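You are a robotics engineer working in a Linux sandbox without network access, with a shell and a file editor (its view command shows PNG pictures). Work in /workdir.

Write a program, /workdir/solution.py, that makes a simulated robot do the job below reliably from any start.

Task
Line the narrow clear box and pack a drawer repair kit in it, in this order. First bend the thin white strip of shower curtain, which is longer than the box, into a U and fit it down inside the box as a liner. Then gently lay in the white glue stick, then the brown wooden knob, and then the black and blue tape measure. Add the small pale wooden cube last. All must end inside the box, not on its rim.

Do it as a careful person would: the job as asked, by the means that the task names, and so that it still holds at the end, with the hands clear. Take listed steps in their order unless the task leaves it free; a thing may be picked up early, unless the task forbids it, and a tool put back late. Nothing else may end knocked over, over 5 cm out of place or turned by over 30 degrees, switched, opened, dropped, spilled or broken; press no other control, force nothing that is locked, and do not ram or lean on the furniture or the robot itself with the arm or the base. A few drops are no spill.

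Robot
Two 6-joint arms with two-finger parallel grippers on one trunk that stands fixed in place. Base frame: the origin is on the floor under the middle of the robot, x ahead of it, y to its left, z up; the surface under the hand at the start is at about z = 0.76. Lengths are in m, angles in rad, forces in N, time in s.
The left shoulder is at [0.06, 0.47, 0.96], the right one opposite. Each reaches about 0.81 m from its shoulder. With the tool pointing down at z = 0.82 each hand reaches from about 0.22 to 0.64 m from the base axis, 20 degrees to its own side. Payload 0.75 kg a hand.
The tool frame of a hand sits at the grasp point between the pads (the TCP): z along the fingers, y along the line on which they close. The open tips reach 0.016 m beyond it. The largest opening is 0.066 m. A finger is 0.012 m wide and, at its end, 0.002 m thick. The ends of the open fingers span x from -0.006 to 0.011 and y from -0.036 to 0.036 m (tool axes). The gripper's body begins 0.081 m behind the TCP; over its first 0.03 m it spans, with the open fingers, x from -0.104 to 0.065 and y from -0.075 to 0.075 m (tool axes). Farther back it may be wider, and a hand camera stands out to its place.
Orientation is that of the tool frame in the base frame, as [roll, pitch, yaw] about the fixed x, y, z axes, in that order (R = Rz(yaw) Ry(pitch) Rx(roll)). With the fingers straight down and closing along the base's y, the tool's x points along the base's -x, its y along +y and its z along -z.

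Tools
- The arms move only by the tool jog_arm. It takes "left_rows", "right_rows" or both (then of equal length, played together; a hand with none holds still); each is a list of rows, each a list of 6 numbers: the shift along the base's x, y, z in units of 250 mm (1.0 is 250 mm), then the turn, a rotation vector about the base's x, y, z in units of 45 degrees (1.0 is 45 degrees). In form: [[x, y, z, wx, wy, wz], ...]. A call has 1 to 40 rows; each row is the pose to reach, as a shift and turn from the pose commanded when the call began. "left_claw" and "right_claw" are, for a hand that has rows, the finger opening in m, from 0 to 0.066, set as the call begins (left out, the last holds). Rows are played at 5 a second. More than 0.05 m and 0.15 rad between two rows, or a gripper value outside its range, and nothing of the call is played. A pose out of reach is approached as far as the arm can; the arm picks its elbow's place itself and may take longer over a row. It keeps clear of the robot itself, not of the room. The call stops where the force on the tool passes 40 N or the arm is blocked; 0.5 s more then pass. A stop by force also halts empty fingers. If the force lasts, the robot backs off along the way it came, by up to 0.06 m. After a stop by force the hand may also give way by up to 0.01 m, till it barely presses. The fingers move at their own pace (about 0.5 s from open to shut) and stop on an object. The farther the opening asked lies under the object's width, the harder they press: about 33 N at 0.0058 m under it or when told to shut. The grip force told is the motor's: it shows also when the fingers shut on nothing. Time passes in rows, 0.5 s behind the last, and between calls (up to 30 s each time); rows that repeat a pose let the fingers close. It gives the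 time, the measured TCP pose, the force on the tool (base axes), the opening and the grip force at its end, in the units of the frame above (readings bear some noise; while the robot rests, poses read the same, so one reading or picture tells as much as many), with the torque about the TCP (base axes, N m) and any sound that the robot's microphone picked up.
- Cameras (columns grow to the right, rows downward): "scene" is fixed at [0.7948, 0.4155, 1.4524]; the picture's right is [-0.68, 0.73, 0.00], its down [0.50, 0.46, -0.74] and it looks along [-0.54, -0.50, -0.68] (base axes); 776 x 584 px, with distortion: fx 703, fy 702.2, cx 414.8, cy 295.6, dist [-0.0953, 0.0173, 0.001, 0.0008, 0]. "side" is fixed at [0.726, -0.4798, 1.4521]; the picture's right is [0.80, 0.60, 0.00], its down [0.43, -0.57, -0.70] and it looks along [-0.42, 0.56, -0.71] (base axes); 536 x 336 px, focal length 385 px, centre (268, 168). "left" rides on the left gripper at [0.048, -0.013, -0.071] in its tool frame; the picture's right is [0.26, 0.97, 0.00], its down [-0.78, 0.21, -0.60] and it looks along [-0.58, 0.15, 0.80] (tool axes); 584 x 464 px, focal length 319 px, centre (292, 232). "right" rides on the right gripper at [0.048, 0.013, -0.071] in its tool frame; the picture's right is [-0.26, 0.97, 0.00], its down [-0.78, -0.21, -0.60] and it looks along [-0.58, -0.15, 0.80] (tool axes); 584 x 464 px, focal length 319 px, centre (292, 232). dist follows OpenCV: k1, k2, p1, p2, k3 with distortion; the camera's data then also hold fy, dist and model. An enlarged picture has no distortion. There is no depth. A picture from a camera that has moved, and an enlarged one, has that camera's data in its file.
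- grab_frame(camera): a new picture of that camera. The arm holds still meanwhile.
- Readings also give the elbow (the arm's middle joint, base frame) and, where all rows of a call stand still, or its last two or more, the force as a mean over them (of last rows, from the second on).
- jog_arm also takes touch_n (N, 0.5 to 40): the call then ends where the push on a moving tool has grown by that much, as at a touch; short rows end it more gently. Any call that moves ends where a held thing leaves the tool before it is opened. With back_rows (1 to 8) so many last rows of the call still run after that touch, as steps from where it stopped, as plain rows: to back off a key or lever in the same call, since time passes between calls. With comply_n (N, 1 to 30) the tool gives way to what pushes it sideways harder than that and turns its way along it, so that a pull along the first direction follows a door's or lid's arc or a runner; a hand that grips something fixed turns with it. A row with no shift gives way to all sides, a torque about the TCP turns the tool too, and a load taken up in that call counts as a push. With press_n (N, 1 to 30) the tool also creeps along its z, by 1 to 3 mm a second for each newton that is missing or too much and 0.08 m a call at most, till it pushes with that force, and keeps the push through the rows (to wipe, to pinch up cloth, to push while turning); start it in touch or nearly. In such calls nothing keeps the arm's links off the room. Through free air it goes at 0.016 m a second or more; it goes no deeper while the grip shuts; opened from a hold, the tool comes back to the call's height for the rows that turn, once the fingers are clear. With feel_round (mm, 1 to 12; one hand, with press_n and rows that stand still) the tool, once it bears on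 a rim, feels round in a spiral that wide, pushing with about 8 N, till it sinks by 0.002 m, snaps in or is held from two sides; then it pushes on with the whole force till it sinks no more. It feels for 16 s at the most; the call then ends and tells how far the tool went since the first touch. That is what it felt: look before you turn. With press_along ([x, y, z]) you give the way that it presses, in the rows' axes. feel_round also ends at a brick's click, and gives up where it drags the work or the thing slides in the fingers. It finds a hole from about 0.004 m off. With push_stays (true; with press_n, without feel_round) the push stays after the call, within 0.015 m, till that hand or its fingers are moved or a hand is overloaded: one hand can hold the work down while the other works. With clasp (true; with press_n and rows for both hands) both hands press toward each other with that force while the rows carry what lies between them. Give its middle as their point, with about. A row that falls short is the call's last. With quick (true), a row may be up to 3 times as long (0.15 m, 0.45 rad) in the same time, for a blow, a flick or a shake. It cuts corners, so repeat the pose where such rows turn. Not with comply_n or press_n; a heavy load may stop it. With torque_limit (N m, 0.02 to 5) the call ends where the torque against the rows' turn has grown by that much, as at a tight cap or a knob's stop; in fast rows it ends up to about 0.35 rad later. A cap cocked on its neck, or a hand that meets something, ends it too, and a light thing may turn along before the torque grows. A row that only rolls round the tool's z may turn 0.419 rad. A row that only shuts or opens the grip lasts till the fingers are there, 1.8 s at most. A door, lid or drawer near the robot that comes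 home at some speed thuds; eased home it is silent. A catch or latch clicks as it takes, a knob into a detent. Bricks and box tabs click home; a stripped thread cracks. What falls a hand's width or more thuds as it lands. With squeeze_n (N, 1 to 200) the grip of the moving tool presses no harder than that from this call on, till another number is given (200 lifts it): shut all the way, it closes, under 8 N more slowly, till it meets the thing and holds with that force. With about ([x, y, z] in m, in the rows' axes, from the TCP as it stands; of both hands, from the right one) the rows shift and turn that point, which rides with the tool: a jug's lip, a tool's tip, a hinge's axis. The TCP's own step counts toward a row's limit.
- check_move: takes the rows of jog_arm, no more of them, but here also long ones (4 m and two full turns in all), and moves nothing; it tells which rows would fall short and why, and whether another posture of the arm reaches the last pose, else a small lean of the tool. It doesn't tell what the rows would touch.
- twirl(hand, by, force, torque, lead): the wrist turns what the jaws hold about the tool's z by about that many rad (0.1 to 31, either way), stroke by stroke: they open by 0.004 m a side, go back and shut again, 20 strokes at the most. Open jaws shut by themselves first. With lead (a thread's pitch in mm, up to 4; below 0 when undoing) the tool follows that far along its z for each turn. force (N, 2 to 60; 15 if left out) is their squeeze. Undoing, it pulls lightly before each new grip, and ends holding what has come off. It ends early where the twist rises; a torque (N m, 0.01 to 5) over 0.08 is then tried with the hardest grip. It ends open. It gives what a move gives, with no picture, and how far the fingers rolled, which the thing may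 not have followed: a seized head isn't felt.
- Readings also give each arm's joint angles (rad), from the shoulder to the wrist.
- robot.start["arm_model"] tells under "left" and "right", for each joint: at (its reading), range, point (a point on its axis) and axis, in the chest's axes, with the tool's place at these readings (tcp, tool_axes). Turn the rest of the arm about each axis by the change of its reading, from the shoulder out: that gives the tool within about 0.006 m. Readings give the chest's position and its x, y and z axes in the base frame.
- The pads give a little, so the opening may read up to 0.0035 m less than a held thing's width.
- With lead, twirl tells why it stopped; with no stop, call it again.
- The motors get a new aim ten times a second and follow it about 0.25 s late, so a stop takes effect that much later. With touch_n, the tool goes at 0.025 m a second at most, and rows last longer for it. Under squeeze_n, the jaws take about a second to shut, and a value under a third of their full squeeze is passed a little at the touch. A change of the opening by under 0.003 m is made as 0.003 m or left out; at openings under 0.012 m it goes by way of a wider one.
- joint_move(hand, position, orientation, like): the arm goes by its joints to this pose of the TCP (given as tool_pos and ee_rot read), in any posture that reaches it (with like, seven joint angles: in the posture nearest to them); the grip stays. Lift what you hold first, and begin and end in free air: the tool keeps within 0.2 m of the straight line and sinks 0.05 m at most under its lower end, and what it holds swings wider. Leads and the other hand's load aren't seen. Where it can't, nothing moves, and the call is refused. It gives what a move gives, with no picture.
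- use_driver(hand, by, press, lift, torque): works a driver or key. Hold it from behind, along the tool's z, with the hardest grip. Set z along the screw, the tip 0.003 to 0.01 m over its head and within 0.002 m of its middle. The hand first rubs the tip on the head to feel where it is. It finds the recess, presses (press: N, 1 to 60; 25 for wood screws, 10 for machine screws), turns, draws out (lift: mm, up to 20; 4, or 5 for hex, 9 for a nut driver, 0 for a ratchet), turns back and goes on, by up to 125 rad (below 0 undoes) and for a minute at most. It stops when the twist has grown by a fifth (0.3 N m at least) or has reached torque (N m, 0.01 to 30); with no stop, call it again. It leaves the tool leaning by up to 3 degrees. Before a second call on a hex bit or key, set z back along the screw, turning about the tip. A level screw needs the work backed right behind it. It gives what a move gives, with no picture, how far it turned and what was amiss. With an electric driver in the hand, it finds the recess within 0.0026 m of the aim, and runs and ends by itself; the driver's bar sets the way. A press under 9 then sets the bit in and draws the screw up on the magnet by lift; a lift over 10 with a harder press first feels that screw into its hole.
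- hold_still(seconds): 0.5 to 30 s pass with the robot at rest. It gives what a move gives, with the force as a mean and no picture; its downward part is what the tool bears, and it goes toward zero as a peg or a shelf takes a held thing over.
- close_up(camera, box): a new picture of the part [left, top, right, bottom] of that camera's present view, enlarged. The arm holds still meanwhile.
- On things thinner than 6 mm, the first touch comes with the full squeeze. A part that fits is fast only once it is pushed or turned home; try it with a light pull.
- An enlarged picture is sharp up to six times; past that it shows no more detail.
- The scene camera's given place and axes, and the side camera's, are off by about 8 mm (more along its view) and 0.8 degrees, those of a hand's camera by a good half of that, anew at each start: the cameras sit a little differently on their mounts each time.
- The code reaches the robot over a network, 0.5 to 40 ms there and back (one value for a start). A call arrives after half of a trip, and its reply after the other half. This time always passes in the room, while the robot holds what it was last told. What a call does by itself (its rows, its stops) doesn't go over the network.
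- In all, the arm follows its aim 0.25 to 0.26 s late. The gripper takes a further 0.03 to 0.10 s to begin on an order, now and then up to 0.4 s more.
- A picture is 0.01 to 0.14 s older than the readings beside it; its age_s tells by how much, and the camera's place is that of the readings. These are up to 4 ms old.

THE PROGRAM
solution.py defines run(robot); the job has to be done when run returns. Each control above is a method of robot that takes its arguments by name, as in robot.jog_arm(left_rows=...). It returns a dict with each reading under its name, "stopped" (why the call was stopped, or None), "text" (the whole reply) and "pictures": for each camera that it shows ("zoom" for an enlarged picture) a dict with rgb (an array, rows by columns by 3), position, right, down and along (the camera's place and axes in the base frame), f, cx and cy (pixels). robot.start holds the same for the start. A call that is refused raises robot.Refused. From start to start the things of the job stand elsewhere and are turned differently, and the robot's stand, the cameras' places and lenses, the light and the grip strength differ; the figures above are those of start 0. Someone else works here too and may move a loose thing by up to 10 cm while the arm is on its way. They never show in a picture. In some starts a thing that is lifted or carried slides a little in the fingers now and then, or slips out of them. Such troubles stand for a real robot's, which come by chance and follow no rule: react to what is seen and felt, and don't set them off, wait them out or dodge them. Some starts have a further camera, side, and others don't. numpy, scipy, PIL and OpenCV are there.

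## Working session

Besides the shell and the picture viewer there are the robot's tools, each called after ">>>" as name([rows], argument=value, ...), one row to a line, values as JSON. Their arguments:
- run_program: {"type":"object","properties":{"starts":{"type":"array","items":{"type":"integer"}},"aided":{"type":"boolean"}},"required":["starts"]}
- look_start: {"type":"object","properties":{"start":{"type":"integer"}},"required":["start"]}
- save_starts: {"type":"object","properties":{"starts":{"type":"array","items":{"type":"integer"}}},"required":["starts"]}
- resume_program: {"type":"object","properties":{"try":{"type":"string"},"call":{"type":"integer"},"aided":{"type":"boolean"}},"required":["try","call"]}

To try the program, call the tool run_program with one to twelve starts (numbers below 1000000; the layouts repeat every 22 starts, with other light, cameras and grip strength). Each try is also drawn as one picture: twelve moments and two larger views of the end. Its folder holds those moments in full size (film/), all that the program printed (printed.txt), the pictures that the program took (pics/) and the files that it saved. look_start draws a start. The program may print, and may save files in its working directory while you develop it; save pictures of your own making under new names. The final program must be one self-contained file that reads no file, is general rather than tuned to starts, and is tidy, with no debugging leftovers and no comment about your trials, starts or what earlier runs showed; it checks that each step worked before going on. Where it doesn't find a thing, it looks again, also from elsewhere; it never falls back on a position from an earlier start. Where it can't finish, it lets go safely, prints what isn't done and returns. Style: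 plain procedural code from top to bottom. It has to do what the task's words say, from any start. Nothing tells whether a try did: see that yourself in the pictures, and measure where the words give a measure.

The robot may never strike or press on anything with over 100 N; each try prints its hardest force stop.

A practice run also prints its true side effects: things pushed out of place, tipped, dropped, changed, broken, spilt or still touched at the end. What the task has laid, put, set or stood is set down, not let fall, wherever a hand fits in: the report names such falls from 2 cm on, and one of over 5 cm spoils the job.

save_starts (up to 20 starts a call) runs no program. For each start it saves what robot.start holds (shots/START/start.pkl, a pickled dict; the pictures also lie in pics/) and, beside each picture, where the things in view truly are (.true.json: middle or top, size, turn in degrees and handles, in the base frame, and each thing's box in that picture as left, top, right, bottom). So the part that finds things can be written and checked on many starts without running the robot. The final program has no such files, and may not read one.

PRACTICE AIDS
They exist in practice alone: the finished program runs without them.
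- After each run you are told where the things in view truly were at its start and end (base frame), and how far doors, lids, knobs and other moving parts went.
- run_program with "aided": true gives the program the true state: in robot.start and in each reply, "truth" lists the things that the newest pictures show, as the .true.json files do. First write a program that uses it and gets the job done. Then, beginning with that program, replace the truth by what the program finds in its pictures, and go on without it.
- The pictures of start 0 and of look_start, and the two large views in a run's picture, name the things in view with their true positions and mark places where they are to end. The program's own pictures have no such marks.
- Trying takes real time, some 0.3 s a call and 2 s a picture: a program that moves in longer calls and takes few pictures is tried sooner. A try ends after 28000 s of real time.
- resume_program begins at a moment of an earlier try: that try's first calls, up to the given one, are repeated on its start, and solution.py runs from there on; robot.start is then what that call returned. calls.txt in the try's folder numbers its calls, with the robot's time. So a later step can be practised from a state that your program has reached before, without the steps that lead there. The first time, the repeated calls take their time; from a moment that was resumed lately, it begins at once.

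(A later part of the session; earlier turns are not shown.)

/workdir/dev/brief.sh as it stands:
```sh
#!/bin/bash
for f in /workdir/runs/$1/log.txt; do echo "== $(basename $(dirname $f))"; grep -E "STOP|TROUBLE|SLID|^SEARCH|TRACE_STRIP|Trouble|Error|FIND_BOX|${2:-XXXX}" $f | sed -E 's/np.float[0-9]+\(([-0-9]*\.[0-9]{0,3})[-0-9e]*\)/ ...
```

>>> run_program(starts=[120,121,122,123,124,125,126,127,128,129], aided=true)

```text
start 120: the program ran to its end; ended at 346 s after 230 calls; force stops 0; side effects: none; picture: runs/048_start120/film.png
truly, at the start (base frame, m): shower curtain scrap middle [0.37, -0.2, 0.761], its own corners [[0.264, -0.178, 0.76], [0.268, -0.238, 0.76], [0.476, -0.222, 0.76], [0.472, -0.162, 0.76]], 100% lying open; ring box top [0.415, -0.02, 0.764], turned -76.0 degrees; glue stick middle [0.28, 0.0, 0.774], turned 0.0 degrees; old wooden knob middle [0.333, 0.202, 0.773], turned -175.0 degrees; tape measure middle [0.332, 0.273, 0.793], turned 48.0 degrees; wooden block middle [0.274, -0.264, 0.772], turned 139.0 degrees; ring box middle [0.415, -0.02, 0.79], turned -76.0 degrees; trial board middle [0.28, 0.0, 0.764], turned -90.0 degrees; black gem middle [0.532, 0.205, 0.767], turned 67.0 degrees; clear gem middle [0.528, 0.063, 0.767], turned -137.0 degrees; clear gem middle [0.536, 0.088, 0.767], turned 154.0 degrees; orange gem middle [0.53, 0.242, 0.767], turned 91.0 degrees; white dish middle [0.555, 0.075, 0.773], turned -90.0 degrees; clear gem middle [0.557, 0.071, 0.767], turned -133.0 degrees; clear gem middle [0.549, 0.047, 0.767], turned -8.0 degrees; blue dish middle [0.555, 0.225, 0.773], turned -90.0 degrees
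truly, at the end (base frame, m): shower curtain scrap middle [0.37, -0.2, 0.761], its own corners [[0.264, -0.178, 0.76], [0.268, -0.238, 0.76], [0.476, -0.222, 0.76], [0.472, -0.162, 0.76]], 100% lying open; ring box top [0.415, -0.02, 0.764], turned -76.0 degrees; glue stick middle [0.28, 0.0, 0.774], turned 0.0 degrees; old wooden knob middle [0.333, 0.202, 0.773], turned -175.0 degrees; tape measure middle [0.294, 0.307, 0.776], turned 48.0 degrees; wooden block middle [0.274, -0.264, 0.772], turned 139.0 degrees; ring box middle [0.415, -0.02, 0.79], turned -76.0 degrees; orange gem middle [0.53, 0.242, 0.767], turned 91.0 degrees; green dish middle [0.555, 0.375, 0.773], turned -90.0 degrees; black gem middle [0.532, 0.205, 0.767], turned 67.0 degrees; gem cluster middle [0.537, -0.337, 0.763], turned 40.0 degrees; black gem middle [0.552, 0.231, 0.767], turned -136.0 degrees; trial board middle [0.28, 0.0, 0.764], turned -90.0 degrees; blue dish middle [0.555, 0.225, 0.773], turned -90.0 degrees; blue gem middle [0.563, 0.252, 0.767], turned -90.0 degrees; orange gem middle [0.559, 0.209, 0.767], turned -83.0 degrees

start 121: the program ran to its end; ended at 257 s after 199 calls; force stops 0; side effects: none; picture: runs/048_start121/film.png
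truly, at the start (base frame, m): shower curtain scrap middle [0.37, -0.2, 0.761], its own corners [[0.264, -0.178, 0.76], [0.268, -0.238, 0.76], [0.476, -0.222, 0.76], [0.472, -0.162, 0.76]], 100% lying open; ring box top [0.416, 0.009, 0.764], turned -92.0 degrees; glue stick middle [0.28, 0.0, 0.774], turned 0.0 degrees; old wooden knob middle [0.302, 0.233, 0.773], turned -107.0 degrees; tape measure middle [0.434, 0.258, 0.793], turned 138.0 degrees; wooden block middle [0.299, -0.357, 0.772], turned -76.0 degrees; ring box middle [0.416, 0.009, 0.79], turned -92.0 degrees; trial board middle [0.28, 0.0, 0.764], turned -90.0 degrees; gem cluster middle [0.524, -0.178, 0.763], turned -15.0 degrees; clear gem middle [0.528, 0.063, 0.767], turned -137.0 degrees; clear gem middle [0.536, 0.088, 0.767], turned 155.0 degrees; black gem middle [0.532, 0.205, 0.767], turned 67.0 degrees; gem cluster middle [0.552, -0.116, 0.763], turned -70.0 degrees; orange gem middle [0.53, 0.242, 0.767], turned 91.0 degrees; white dish middle [0.555, 0.075, 0.773], turned -90.0 degrees; clear gem middle [0.557, 0.071, 0.767], turned -133.0 degrees
truly, at the end (base frame, m): shower curtain scrap middle [0.37, -0.2, 0.761], its own corners [[0.264, -0.178, 0.76], [0.268, -0.238, 0.76], [0.476, -0.222, 0.76], [0.472, -0.162, 0.76]], 100% lying open; ring box top [0.416, 0.009, 0.764], turned -92.0 degrees; glue stick middle [0.28, 0.0, 0.774], turned 0.0 degrees; old wooden knob middle [0.302, 0.233, 0.773], turned -107.0 degrees; tape measure middle [0.393, 0.13, 0.776], turned 87.0 degrees; wooden block middle [0.299, -0.357, 0.772], turned -76.0 degrees; ring box middle [0.416, 0.009, 0.79], turned -92.0 degrees; black gem middle [0.532, 0.205, 0.767], turned 67.0 degrees; trial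 board middle [0.28, 0.0, 0.764], turned -90.0 degrees; orange gem middle [0.53, 0.242, 0.767], turned 91.0 degrees; clear gem middle [0.536, 0.088, 0.767], turned 155.0 degrees; black gem middle [0.552, 0.231, 0.767], turned -136.0 degrees; blue dish middle [0.555, 0.225, 0.773], turned -90.0 degrees; orange gem middle [0.559, 0.209, 0.767], turned -83.0 degrees; clear gem middle [0.528, 0.063, 0.767], turned -137.0 degrees; blue gem middle [0.563, 0.252, 0.767], turned -90.0 degrees

start 122: the program ran to its end; ended at 228 s after 191 calls; force stops 0; side effects: none; picture: runs/048_start122/film.png
truly, at the start (base frame, m): shower curtain scrap middle [0.42, -0.15, 0.761], its own corners [[0.314, -0.128, 0.76], [0.318, -0.188, 0.76], [0.526, -0.172, 0.76], [0.522, -0.112, 0.76]], 100% lying open; ring box top [0.463, 0.02, 0.764], turned 100.0 degrees; glue stick middle [0.33, 0.05, 0.774], turned 0.0 degrees; old wooden knob middle [0.331, 0.224, 0.773], turned -45.0 degrees; tape measure middle [0.412, 0.243, 0.793], turned 69.0 degrees; wooden block middle [0.45, -0.229, 0.772], turned 47.0 degrees; ring box middle [0.463, 0.02, 0.79], turned 100.0 degrees; trial board middle [0.33, 0.05, 0.764], turned -90.0 degrees; clear gem middle [0.578, 0.113, 0.767], turned -137.0 degrees; clear gem middle [0.586, 0.138, 0.767], turned 154.0 degrees; clear gem middle [0.599, 0.097, 0.767], turned -8.0 degrees; white dish middle [0.605, 0.125, 0.773], turned -90.0 degrees; clear gem middle [0.607, 0.121, 0.767], turned -133.0 degrees; black gem middle [0.582, 0.255, 0.767], turned 67.0 degrees; clear gem middle [0.614, 0.143, 0.767], turned -67.0 degrees; orange gem middle [0.58, 0.292, 0.767], turned 91.0 degrees
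truly, at the end (base frame, m): shower curtain scrap middle [0.42, -0.15, 0.761], its own corners [[0.314, -0.128, 0.76], [0.318, -0.188, 0.76], [0.526, -0.172, 0.76], [0.522, -0.112, 0.76]], 100% lying open; ring box top [0.463, 0.02, 0.764], turned 100.0 degrees; glue stick middle [0.33, 0.05, 0.774], turned 0.0 degrees; old wooden knob middle [0.331, 0.224, 0.773], turned -45.0 degrees; tape measure middle [0.459, 0.049, 0.797], turned 103.0 degrees; wooden block middle [0.45, -0.229, 0.772], turned 47.0 degrees; ring box middle [0.463, 0.02, 0.79], turned 100.0 degrees; clear gem middle [0.578, 0.113, 0.767], turned -137.0 degrees; trial board middle [0.33, 0.05, 0.764], turned -90.0 degrees; clear gem middle [0.586, 0.138, 0.767], turned 154.0 degrees; clear gem middle [0.599, 0.097, 0.767], turned -8.0 degrees; white dish middle [0.605, 0.125, 0.773], turned -90.0 degrees; clear gem middle [0.607, 0.121, 0.767], turned -133.0 degrees; clear gem middle [0.614, 0.143, 0.767], turned -67.0 degrees; clear gem middle [0.635, 0.127, 0.767], turned -128.0 degrees; black gem middle [0.582, 0.255, 0.767], turned 67.0 degrees
truly, parts that move: glue gun switch slides from 0 (shut) to 10 (open) mm: 0 at the start, 0 to 0 on the way, 0 at the end

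start 123: the program ran to its end; ended at 167 s after 135 calls; force stops 0; side effects: none; picture: runs/048_start123/film.png
truly, at the start (base frame, m): shower curtain scrap middle [0.37, -0.2, 0.761], its own corners [[0.264, -0.178, 0.76], [0.268, -0.238, 0.76], [0.476, -0.222, 0.76], [0.472, -0.162, 0.76]], 100% lying open; ring box top [0.4, 0.0, 0.764], turned -90.0 degrees; glue stick middle [0.28, 0.0, 0.774], turned 0.0 degrees; old wooden knob middle [0.367, 0.214, 0.773], turned 37.0 degrees; tape measure middle [0.384, 0.288, 0.793], turned 168.0 degrees; wooden block middle [0.454, -0.413, 0.772], turned -78.0 degrees; ring box middle [0.4, 0.0, 0.79], turned -90.0 degrees; trial board middle [0.28, 0.0, 0.764], turned -90.0 degrees; black gem middle [0.532, 0.205, 0.767], turned 67.0 degrees; orange gem middle [0.53, 0.242, 0.767], turned 91.0 degrees; clear gem middle [0.536, 0.088, 0.767], turned 155.0 degrees; clear gem middle [0.528, 0.063, 0.767], turned -137.0 degrees; blue dish middle [0.555, 0.225, 0.773], turned -90.0 degrees; black gem middle [0.552, 0.231, 0.767], turned -136.0 degrees; orange gem middle [0.559, 0.209, 0.767], turned -83.0 degrees; white dish middle [0.555, 0.075, 0.773], turned -90.0 degrees
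truly, at the end (base frame, m): shower curtain scrap middle [0.37, -0.2, 0.761], its own corners [[0.264, -0.178, 0.76], [0.268, -0.238, 0.76], [0.476, -0.222, 0.76], [0.472, -0.162, 0.76]], 100% lying open; ring box top [0.4, 0.0, 0.764], turned -90.0 degrees; glue stick middle [0.28, 0.0, 0.774], turned 0.0 degrees; old wooden knob middle [0.367, 0.214, 0.773], turned 37.0 degrees; tape measure middle [0.403, 0.024, 0.797], turned 90.0 degrees; wooden block middle [0.454, -0.413, 0.772], turned -78.0 degrees; ring box middle [0.4, 0.0, 0.79], turned -90.0 degrees; trial board middle [0.28, 0.0, 0.764], turned -90.0 degrees; clear gem middle [0.528, 0.063, 0.767], turned -137.0 degrees; clear gem middle [0.536, 0.088, 0.767], turned 155.0 degrees; clear gem middle [0.549, 0.047, 0.767], turned -8.0 degrees; white dish middle [0.555, 0.075, 0.773], turned -90.0 degrees; clear gem middle [0.557, 0.071, 0.767], turned -133.0 degrees; clear gem middle [0.564, 0.093, 0.767], turned -67.0 degrees; clear gem middle [0.585, 0.077, 0.767], turned -128.0 degrees; black gem middle [0.532, 0.205, 0.767], turned 67.0 degrees

start 124: the program ran to its end; ended at 164 s after 135 calls; force stops 0; side effects: none; picture: runs/048_start124/film.png
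truly, at the start (base frame, m): shower curtain scrap middle [0.37, -0.15, 0.761], its own corners [[0.264, -0.128, 0.76], [0.268, -0.188, 0.76], [0.476, -0.172, 0.76], [0.472, -0.112, 0.76]], 100% lying open; ring box top [0.414, 0.043, 0.764], turned -78.0 degrees; glue stick middle [0.28, 0.05, 0.774], turned 0.0 degrees; old wooden knob middle [0.367, 0.25, 0.773], turned 97.0 degrees; tape measure middle [0.36, 0.33, 0.793], turned 142.0 degrees; wooden block middle [0.392, -0.39, 0.772], turned 124.0 degrees; ring box middle [0.414, 0.043, 0.79], turned -78.0 degrees; trial board middle [0.28, 0.05, 0.764], turned -90.0 degrees; gem cluster middle [0.524, -0.128, 0.763], turned -15.0 degrees; gem cluster middle [0.552, -0.066, 0.763], turned -70.0 degrees; gem cluster middle [0.537, -0.287, 0.763], turned 40.0 degrees; clear gem middle [0.528, 0.113, 0.767], turned -137.0 degrees; clear gem middle [0.549, 0.097, 0.767], turned -8.0 degrees; gem cluster middle [0.562, -0.346, 0.763], turned -82.0 degrees; clear gem middle [0.536, 0.138, 0.767], turned 154.0 degrees; clear gem middle [0.557, 0.121, 0.767], turned -133.0 degrees
truly, at the end (base frame, m): shower curtain scrap middle [0.37, -0.15, 0.761], its own corners [[0.264, -0.128, 0.76], [0.268, -0.188, 0.76], [0.476, -0.172, 0.76], [0.472, -0.112, 0.76]], 100% lying open; ring box top [0.414, 0.043, 0.764], turned -78.0 degrees; glue stick middle [0.28, 0.05, 0.774], turned 0.0 degrees; old wooden knob middle [0.367, 0.25, 0.773], turned 97.0 degrees; tape measure middle [0.412, 0.072, 0.797], turned 103.0 degrees; wooden block middle [0.392, -0.39, 0.772], turned 124.0 degrees; ring box middle [0.414, 0.043, 0.79], turned -78.0 degrees; clear gem middle [0.528, 0.113, 0.767], turned -137.0 degrees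; trial board middle [0.28, 0.05, 0.764], turned -90.0 degrees; clear gem middle [0.536, 0.138, 0.767], turned 154.0 degrees; clear gem middle [0.549, 0.097, 0.767], turned -8.0 degrees; white dish middle [0.555, 0.125, 0.773], turned -90.0 degrees; clear gem middle [0.557, 0.121, 0.767], turned -133.0 degrees; clear gem middle [0.564, 0.143, 0.767], turned -67.0 degrees; clear gem middle [0.585, 0.127, 0.767], turned -128.0 degrees; black gem middle [0.532, 0.255, 0.767], turned 67.0 degrees
truly, parts that move: glue gun switch slides from 0 (shut) to 10 (open) mm: 0 at the start, 0 to 0 on the way, 0 at the end

start 125: the program ran to its end; ended at 174 s after 142 calls; force stops 0; side effects: none; picture: runs/048_start125/film.png
truly, at the start (base frame, m): shower curtain scrap middle [0.37, -0.2, 0.761], its own corners [[0.264, -0.178, 0.76], [0.268, -0.238, 0.76], [0.476, -0.222, 0.76], [0.472, -0.162, 0.76]], 100% lying open; ring box top [0.424, -0.034, 0.764], turned -97.0 degrees; glue stick middle [0.28, 0.0, 0.774], turned 0.0 degrees; old wooden knob middle [0.285, 0.213, 0.773], turned -43.0 degrees; tape measure middle [0.445, 0.315, 0.793], turned -54.0 degrees; wooden block middle [0.314, -0.359, 0.772], turned 77.0 degrees; ring box middle [0.424, -0.034, 0.79], turned -97.0 degrees; trial board middle [0.28, 0.0, 0.764], turned -90.0 degrees; clear gem middle [0.528, 0.063, 0.767], turned -137.0 degrees; clear gem middle [0.536, 0.088, 0.767], turned 155.0 degrees; gem cluster middle [0.524, -0.178, 0.763], turned -15.0 degrees; white dish middle [0.555, 0.075, 0.773], turned -90.0 degrees; clear gem middle [0.549, 0.047, 0.767], turned -8.0 degrees; clear gem middle [0.557, 0.071, 0.767], turned -133.0 degrees; black gem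 middle [0.532, 0.205, 0.767], turned 67.0 degrees; clear gem middle [0.564, 0.093, 0.767], turned -67.0 degrees
truly, at the end (base frame, m): shower curtain scrap middle [0.37, -0.2, 0.761], its own corners [[0.264, -0.178, 0.76], [0.268, -0.238, 0.76], [0.476, -0.222, 0.76], [0.472, -0.162, 0.76]], 100% lying open; ring box top [0.424, -0.034, 0.764], turned -97.0 degrees; glue stick middle [0.28, 0.0, 0.774], turned 0.0 degrees; old wooden knob middle [0.285, 0.213, 0.773], turned -43.0 degrees; tape measure middle [0.426, -0.008, 0.797], turned -99.0 degrees; wooden block middle [0.314, -0.359, 0.772], turned 77.0 degrees; ring box middle [0.424, -0.034, 0.79], turned -97.0 degrees; clear gem middle [0.528, 0.063, 0.767], turned -137.0 degrees; clear gem middle [0.536, 0.088, 0.767], turned 155.0 degrees; clear gem middle [0.549, 0.047, 0.767], turned -8.0 degrees; white dish middle [0.555, 0.075, 0.773], turned -90.0 degrees; clear gem middle [0.557, 0.071, 0.767], turned -133.0 degrees; clear gem middle [0.564, 0.093, 0.767], turned -67.0 degrees; clear gem middle [0.585, 0.077, 0.767], turned -128.0 degrees; trial board middle [0.28, 0.0, 0.764], turned -90.0 degrees; black gem middle [0.532, 0.205, 0.767], turned 67.0 degrees

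start 126: the program ran to its end; ended at 166 s after 136 calls; force stops 0; side effects: none; picture: runs/048_start126/film.png
truly, at the start (base frame, m): shower curtain scrap middle [0.42, -0.15, 0.761], its own corners [[0.314, -0.128, 0.76], [0.318, -0.188, 0.76], [0.526, -0.172, 0.76], [0.522, -0.112, 0.76]], 100% lying open; ring box top [0.464, 0.084, 0.764], turned 83.0 degrees; glue stick middle [0.33, 0.05, 0.774], turned 0.0 degrees; old wooden knob middle [0.356, 0.228, 0.773], turned 144.0 degrees; tape measure middle [0.467, 0.341, 0.793], turned 160.0 degrees; wooden block middle [0.325, -0.266, 0.772], turned 86.0 degrees; ring box middle [0.464, 0.084, 0.79], turned 83.0 degrees; trial board middle [0.33, 0.05, 0.764], turned -90.0 degrees; orange gem middle [0.58, 0.292, 0.767], turned 91.0 degrees; black gem middle [0.582, 0.255, 0.767], turned 67.0 degrees; black gem middle [0.602, 0.281, 0.767], turned -136.0 degrees; blue dish middle [0.605, 0.275, 0.773], turned -90.0 degrees; orange gem middle [0.609, 0.259, 0.767], turned -83.0 degrees; blue gem middle [0.613, 0.302, 0.767], turned -90.0 degrees; gem cluster middle [0.574, -0.128, 0.763], turned -15.0 degrees; black gem middle [0.629, 0.273, 0.767], turned 165.0 degrees
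truly, at the end (base frame, m): shower curtain scrap middle [0.42, -0.15, 0.761], its own corners [[0.314, -0.128, 0.76], [0.318, -0.188, 0.76], [0.526, -0.172, 0.76], [0.522, -0.112, 0.76]], 100% lying open; ring box top [0.466, 0.084, 0.764], turned 82.0 degrees; glue stick middle [0.33, 0.05, 0.774], turned 0.0 degrees; old wooden knob middle [0.356, 0.228, 0.773], turned 144.0 degrees; tape measure middle [0.475, 0.109, 0.797], turned 83.0 degrees; wooden block middle [0.325, -0.266, 0.772], turned 86.0 degrees; ring box middle [0.466, 0.084, 0.79], turned 82.0 degrees; clear gem middle [0.578, 0.113, 0.767], turned -137.0 degrees; clear gem middle [0.586, 0.138, 0.767], turned 154.0 degrees; clear gem middle [0.599, 0.097, 0.767], turned -8.0 degrees; white dish middle [0.605, 0.125, 0.773], turned -90.0 degrees; clear gem middle [0.607, 0.121, 0.767], turned -133.0 degrees; clear gem middle [0.614, 0.143, 0.767], turned -67.0 degrees; clear gem middle [0.635, 0.127, 0.767], turned -128.0 degrees; trial board middle [0.33, 0.05, 0.764], turned -90.0 degrees; black gem middle [0.582, 0.255, 0.767], turned 67.0 degrees
truly, parts that move: glue gun switch slides from 0 (shut) to 10 (open) mm: 0 at the start, 0 to 0 on the way, 0 at the end

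start 127: the program ran to its end; ended at 240 s after 185 calls; force stops 0; side effects: none; picture: runs/048_start127/film.png
truly, at the start (base frame, m): shower curtain scrap middle [0.37, -0.2, 0.761], its own corners [[0.264, -0.178, 0.76], [0.268, -0.238, 0.76], [0.476, -0.222, 0.76], [0.472, -0.162, 0.76]], 100% lying open; ring box top [0.4, 0.0, 0.764], turned -90.0 degrees; glue stick middle [0.28, 0.0, 0.774], turned 0.0 degrees; old wooden knob middle [0.421, 0.265, 0.773], turned -40.0 degrees; tape measure middle [0.395, 0.163, 0.793], turned 1.0 degrees; wooden block middle [0.285, -0.27, 0.772], turned 115.0 degrees; ring box middle [0.4, 0.0, 0.79], turned -90.0 degrees; trial board middle [0.28, 0.0, 0.764], turned -90.0 degrees; clear gem middle [0.528, 0.063, 0.767], turned -137.0 degrees; clear gem middle [0.536, 0.088, 0.767], turned 155.0 degrees; black gem middle [0.532, 0.205, 0.767], turned 67.0 degrees; white dish middle [0.555, 0.075, 0.773], turned -90.0 degrees; clear gem middle [0.549, 0.047, 0.767], turned -8.0 degrees; clear gem middle [0.557, 0.071, 0.767], turned -133.0 degrees; clear gem middle [0.564, 0.093, 0.767], turned -67.0 degrees; orange gem middle [0.53, 0.242, 0.767], turned 91.0 degrees
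truly, at the end (base frame, m): shower curtain scrap middle [0.37, -0.2, 0.761], its own corners [[0.264, -0.178, 0.76], [0.268, -0.238, 0.76], [0.476, -0.222, 0.76], [0.472, -0.162, 0.76]], 100% lying open; ring box top [0.4, 0.0, 0.764], turned -90.0 degrees; glue stick middle [0.28, 0.0, 0.774], turned 0.0 degrees; old wooden knob middle [0.421, 0.265, 0.773], turned -40.0 degrees; tape measure middle [0.393, 0.218, 0.776], turned 4.0 degrees; wooden block middle [0.285, -0.27, 0.772], turned 115.0 degrees; ring box middle [0.4, 0.0, 0.79], turned -90.0 degrees; orange gem middle [0.53, 0.242, 0.767], turned 91.0 degrees; black gem middle [0.532, 0.205, 0.767], turned 67.0 degrees; black gem middle [0.552, 0.231, 0.767], turned -136.0 degrees; trial board middle [0.28, 0.0, 0.764], turned -90.0 degrees; blue dish middle [0.555, 0.225, 0.773], turned -90.0 degrees; orange gem middle [0.559, 0.209, 0.767], turned -83.0 degrees; blue gem middle [0.563, 0.252, 0.767], turned -90.0 degrees; black gem middle [0.579, 0.223, 0.767], turned 165.0 degrees; clear gem middle [0.536, 0.088, 0.767], turned 155.0 degrees

start 128: the program ran to its end; ended at 168 s after 132 calls; force stops 0; side effects: none; picture: runs/048_start128/film.png
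truly, at the start (base frame, m): shower curtain scrap middle [0.37, -0.15, 0.761], its own corners [[0.264, -0.128, 0.76], [0.268, -0.188, 0.76], [0.476, -0.172, 0.76], [0.472, -0.112, 0.76]], 100% lying open; ring box top [0.403, 0.059, 0.764], turned -87.0 degrees; glue stick middle [0.28, 0.05, 0.774], turned 0.0 degrees; old wooden knob middle [0.274, 0.209, 0.773], turned 106.0 degrees; tape measure middle [0.395, 0.269, 0.793], turned 14.0 degrees; wooden block middle [0.383, -0.279, 0.772], turned -165.0 degrees; ring box middle [0.403, 0.059, 0.79], turned -87.0 degrees; trial board middle [0.28, 0.05, 0.764], turned -90.0 degrees; gem cluster middle [0.524, -0.128, 0.763], turned -15.0 degrees; gem cluster middle [0.552, -0.066, 0.763], turned -70.0 degrees; gem cluster middle [0.537, -0.287, 0.763], turned 40.0 degrees; clear gem middle [0.528, 0.113, 0.767], turned -137.0 degrees; clear gem middle [0.549, 0.097, 0.767], turned -8.0 degrees; clear gem middle [0.536, 0.138, 0.767], turned 155.0 degrees; clear gem middle [0.557, 0.121, 0.767], turned -133.0 degrees; white dish middle [0.555, 0.125, 0.773], turned -90.0 degrees
truly, at the end (base frame, m): shower curtain scrap middle [0.37, -0.15, 0.761], its own corners [[0.264, -0.128, 0.76], [0.268, -0.188, 0.76], [0.476, -0.172, 0.76], [0.472, -0.112, 0.76]], 100% lying open; ring box top [0.403, 0.059, 0.764], turned -87.0 degrees; glue stick middle [0.28, 0.05, 0.774], turned 0.0 degrees; old wooden knob middle [0.274, 0.209, 0.773], turned 106.0 degrees; tape measure middle [0.404, 0.087, 0.797], turned -86.0 degrees; wooden block middle [0.383, -0.279, 0.772], turned -165.0 degrees; ring box middle [0.403, 0.059, 0.79], turned -87.0 degrees; clear gem middle [0.528, 0.113, 0.767], turned -137.0 degrees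; trial board middle [0.28, 0.05, 0.764], turned -90.0 degrees; clear gem middle [0.536, 0.138, 0.767], turned 155.0 degrees; clear gem middle [0.549, 0.097, 0.767], turned -8.0 degrees; white dish middle [0.555, 0.125, 0.773], turned -90.0 degrees; clear gem middle [0.557, 0.121, 0.767], turned -133.0 degrees; clear gem middle [0.564, 0.143, 0.767], turned -67.0 degrees; clear gem middle [0.585, 0.127, 0.767], turned -128.0 degrees; black gem middle [0.532, 0.255, 0.767], turned 67.0 degrees
truly, parts that move: glue gun switch slides from 0 (shut) to 10 (open) mm: 0 at the start, 0 to 0 on the way, 0 at the end

start 129: the program ran to its end; ended at 162 s after 132 calls; force stops 0; side effects: none; picture: runs/048_start129/film.png
truly, at the start (base frame, m): shower curtain scrap middle [0.37, -0.2, 0.761], its own corners [[0.264, -0.178, 0.76], [0.268, -0.238, 0.76], [0.476, -0.222, 0.76], [0.472, -0.162, 0.76]], 100% lying open; ring box top [0.4, 0.0, 0.764], turned -90.0 degrees; glue stick middle [0.28, 0.0, 0.774], turned 0.0 degrees; old wooden knob middle [0.277, 0.273, 0.773], turned -178.0 degrees; tape measure middle [0.39, 0.215, 0.793], turned 145.0 degrees; wooden block middle [0.305, -0.344, 0.772], turned -66.0 degrees; ring box middle [0.4, 0.0, 0.79], turned -90.0 degrees; trial board middle [0.28, 0.0, 0.764], turned -90.0 degrees; gem cluster middle [0.524, -0.178, 0.763], turned -15.0 degrees; gem cluster middle [0.552, -0.116, 0.763], turned -70.0 degrees; clear gem middle [0.528, 0.063, 0.767], turned -137.0 degrees; clear gem middle [0.549, 0.047, 0.767], turned -8.0 degrees; clear gem middle [0.536, 0.088, 0.767], turned 155.0 degrees; white dish middle [0.555, 0.075, 0.773], turned -90.0 degrees; clear gem middle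 [0.557, 0.071, 0.767], turned -133.0 degrees; black gem middle [0.532, 0.205, 0.767], turned 67.0 degrees
truly, at the end (base frame, m): shower curtain scrap middle [0.37, -0.2, 0.761], its own corners [[0.264, -0.178, 0.76], [0.268, -0.238, 0.76], [0.476, -0.222, 0.76], [0.472, -0.162, 0.76]], 100% lying open; ring box top [0.4, 0.0, 0.764], turned -90.0 degrees; glue stick middle [0.28, 0.0, 0.774], turned 0.0 degrees; old wooden knob middle [0.277, 0.273, 0.773], turned -178.0 degrees; tape measure middle [0.403, 0.021, 0.797], turned 91.0 degrees; wooden block middle [0.305, -0.344, 0.772], turned -66.0 degrees; ring box middle [0.4, 0.0, 0.79], turned -90.0 degrees; trial board middle [0.28, 0.0, 0.764], turned -90.0 degrees; clear gem middle [0.528, 0.063, 0.767], turned -137.0 degrees; clear gem middle [0.536, 0.088, 0.767], turned 155.0 degrees; clear gem middle [0.549, 0.047, 0.767], turned -8.0 degrees; white dish middle [0.555, 0.075, 0.773], turned -90.0 degrees; clear gem middle [0.557, 0.071, 0.767], turned -133.0 degrees; clear gem middle [0.564, 0.093, 0.767], turned -67.0 degrees; clear gem middle [0.585, 0.077, 0.767], turned -128.0 degrees; black gem middle [0.532, 0.205, 0.767], turned 67.0 degrees
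```

```bash
cd /workdir && dev/brief.sh '048*' '^OK|^FALLEN|^TAKE|^STAND' | sed -E 's/SEARCH[^;]*;//g; s/room[^;]*//g'
```

```text
== 048_start120
FALLEN True;TAKE ('tape', 'left', 'lean 0.95', 'cost 1.2 ;TROUBLE Packing the tape: the left arm was stopped: out of reach;TAKE ('tape', 'left', 'lean 0.80', 'cost 1.3 ;TROUBLE Packing the tape: a place is out of the left arm's reach;TAKE ('tape', 'left', 'lean 0.95', 'cost 3.2 ;TROUBLE Packing the tape: the left arm was stopped: out of reach;TAKE ('tape', 'left', 'lean 0.80', 'cost 3.3 ;TROUBLE Packing the tape: a place is out of the left arm's reach;TAKE ('tape', 'left', 'lean 0.65', 'cost 2.6 ;TROUBLE Packing the tape: a place is out of the left arm's reach;TAKE ('tape', 'left', 'lean 0.95', 'cost 5.2 ;TROUBLE Packing the tape: the left arm was stopped: out of reach;TAKE ('tape', 'left', 'lean 0.80', 'cost 5.3 ;TROUBLE Packing the tape: a place is out of the left arm's reach;OK not the tape could not be packed;
== 048_start121
FALLEN False;TAKE ('tape', 'left', 'lean 0.00', 'cost 9.4 ;STOP call 107 stopped in row 6 (left hand): the held thing left the tool;TROUBLE Packing the tape: the tape slipped out of the fingers;TROUBLE Packing the tape: no arm can bring the tape into the box;TROUBLE Packing the tape: no arm can bring the tape into the box;TROUBLE Packing the tape: no arm can bring the tape into the box;TROUBLE Packing the tape: no arm can bring the tape into the box;TROUBLE Packing the tape: no arm can bring the tape into the box;TROUBLE Packing the tape: no arm can bring the tape into the box;OK not the tape could not be packed;
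== 048_start122
FALLEN False;TAKE ('tape', 'left', 'lean 0.15', 'cost 10.2 ;TROUBLE Packing the tape: something is in the tape's way;TAKE ('tape', 'left', 'lean 0.15', 'cost 12.1 ;OK packed;
== 048_start123
FALLEN False;TAKE ('tape', 'left', 'lean 0.00', 'cost 8.9 ;OK packed;
== 048_start124
FALLEN False;TAKE ('tape', 'left', 'lean 0.00', 'cost 8.5 ;OK packed;
== 048_start125
FALLEN False;TAKE ('tape', 'left', 'lean 0.30', 'cost 14.3 ;OK packed;
== 048_start126
FALLEN False;TAKE ('tape', 'left', 'lean 0.00', 'cost 8.6 ;OK packed;
== 048_start127
FALLEN True;TROUBLE Packing the tape: no arm can bring the tape into the box;TROUBLE Packing the tape: no arm can bring the tape into the box;TROUBLE Packing the tape: no arm can bring the tape into the box;TROUBLE Packing the tape: no arm can bring the tape into the box;TROUBLE Packing the tape: no arm can bring the tape into the box;TROUBLE Packing the tape: no arm can bring the tape into the box;TROUBLE Packing the tape: no arm can bring the tape into the box;OK not the tape could not be packed;
== 048_start128
FALLEN False;TAKE ('tape', 'left', 'lean 0.00', 'cost 8.5 ;OK packed;
== 048_start129
FALLEN False;TAKE ('tape', 'left', 'lean 0.00', 'cost 9.1 ;OK packed;
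```

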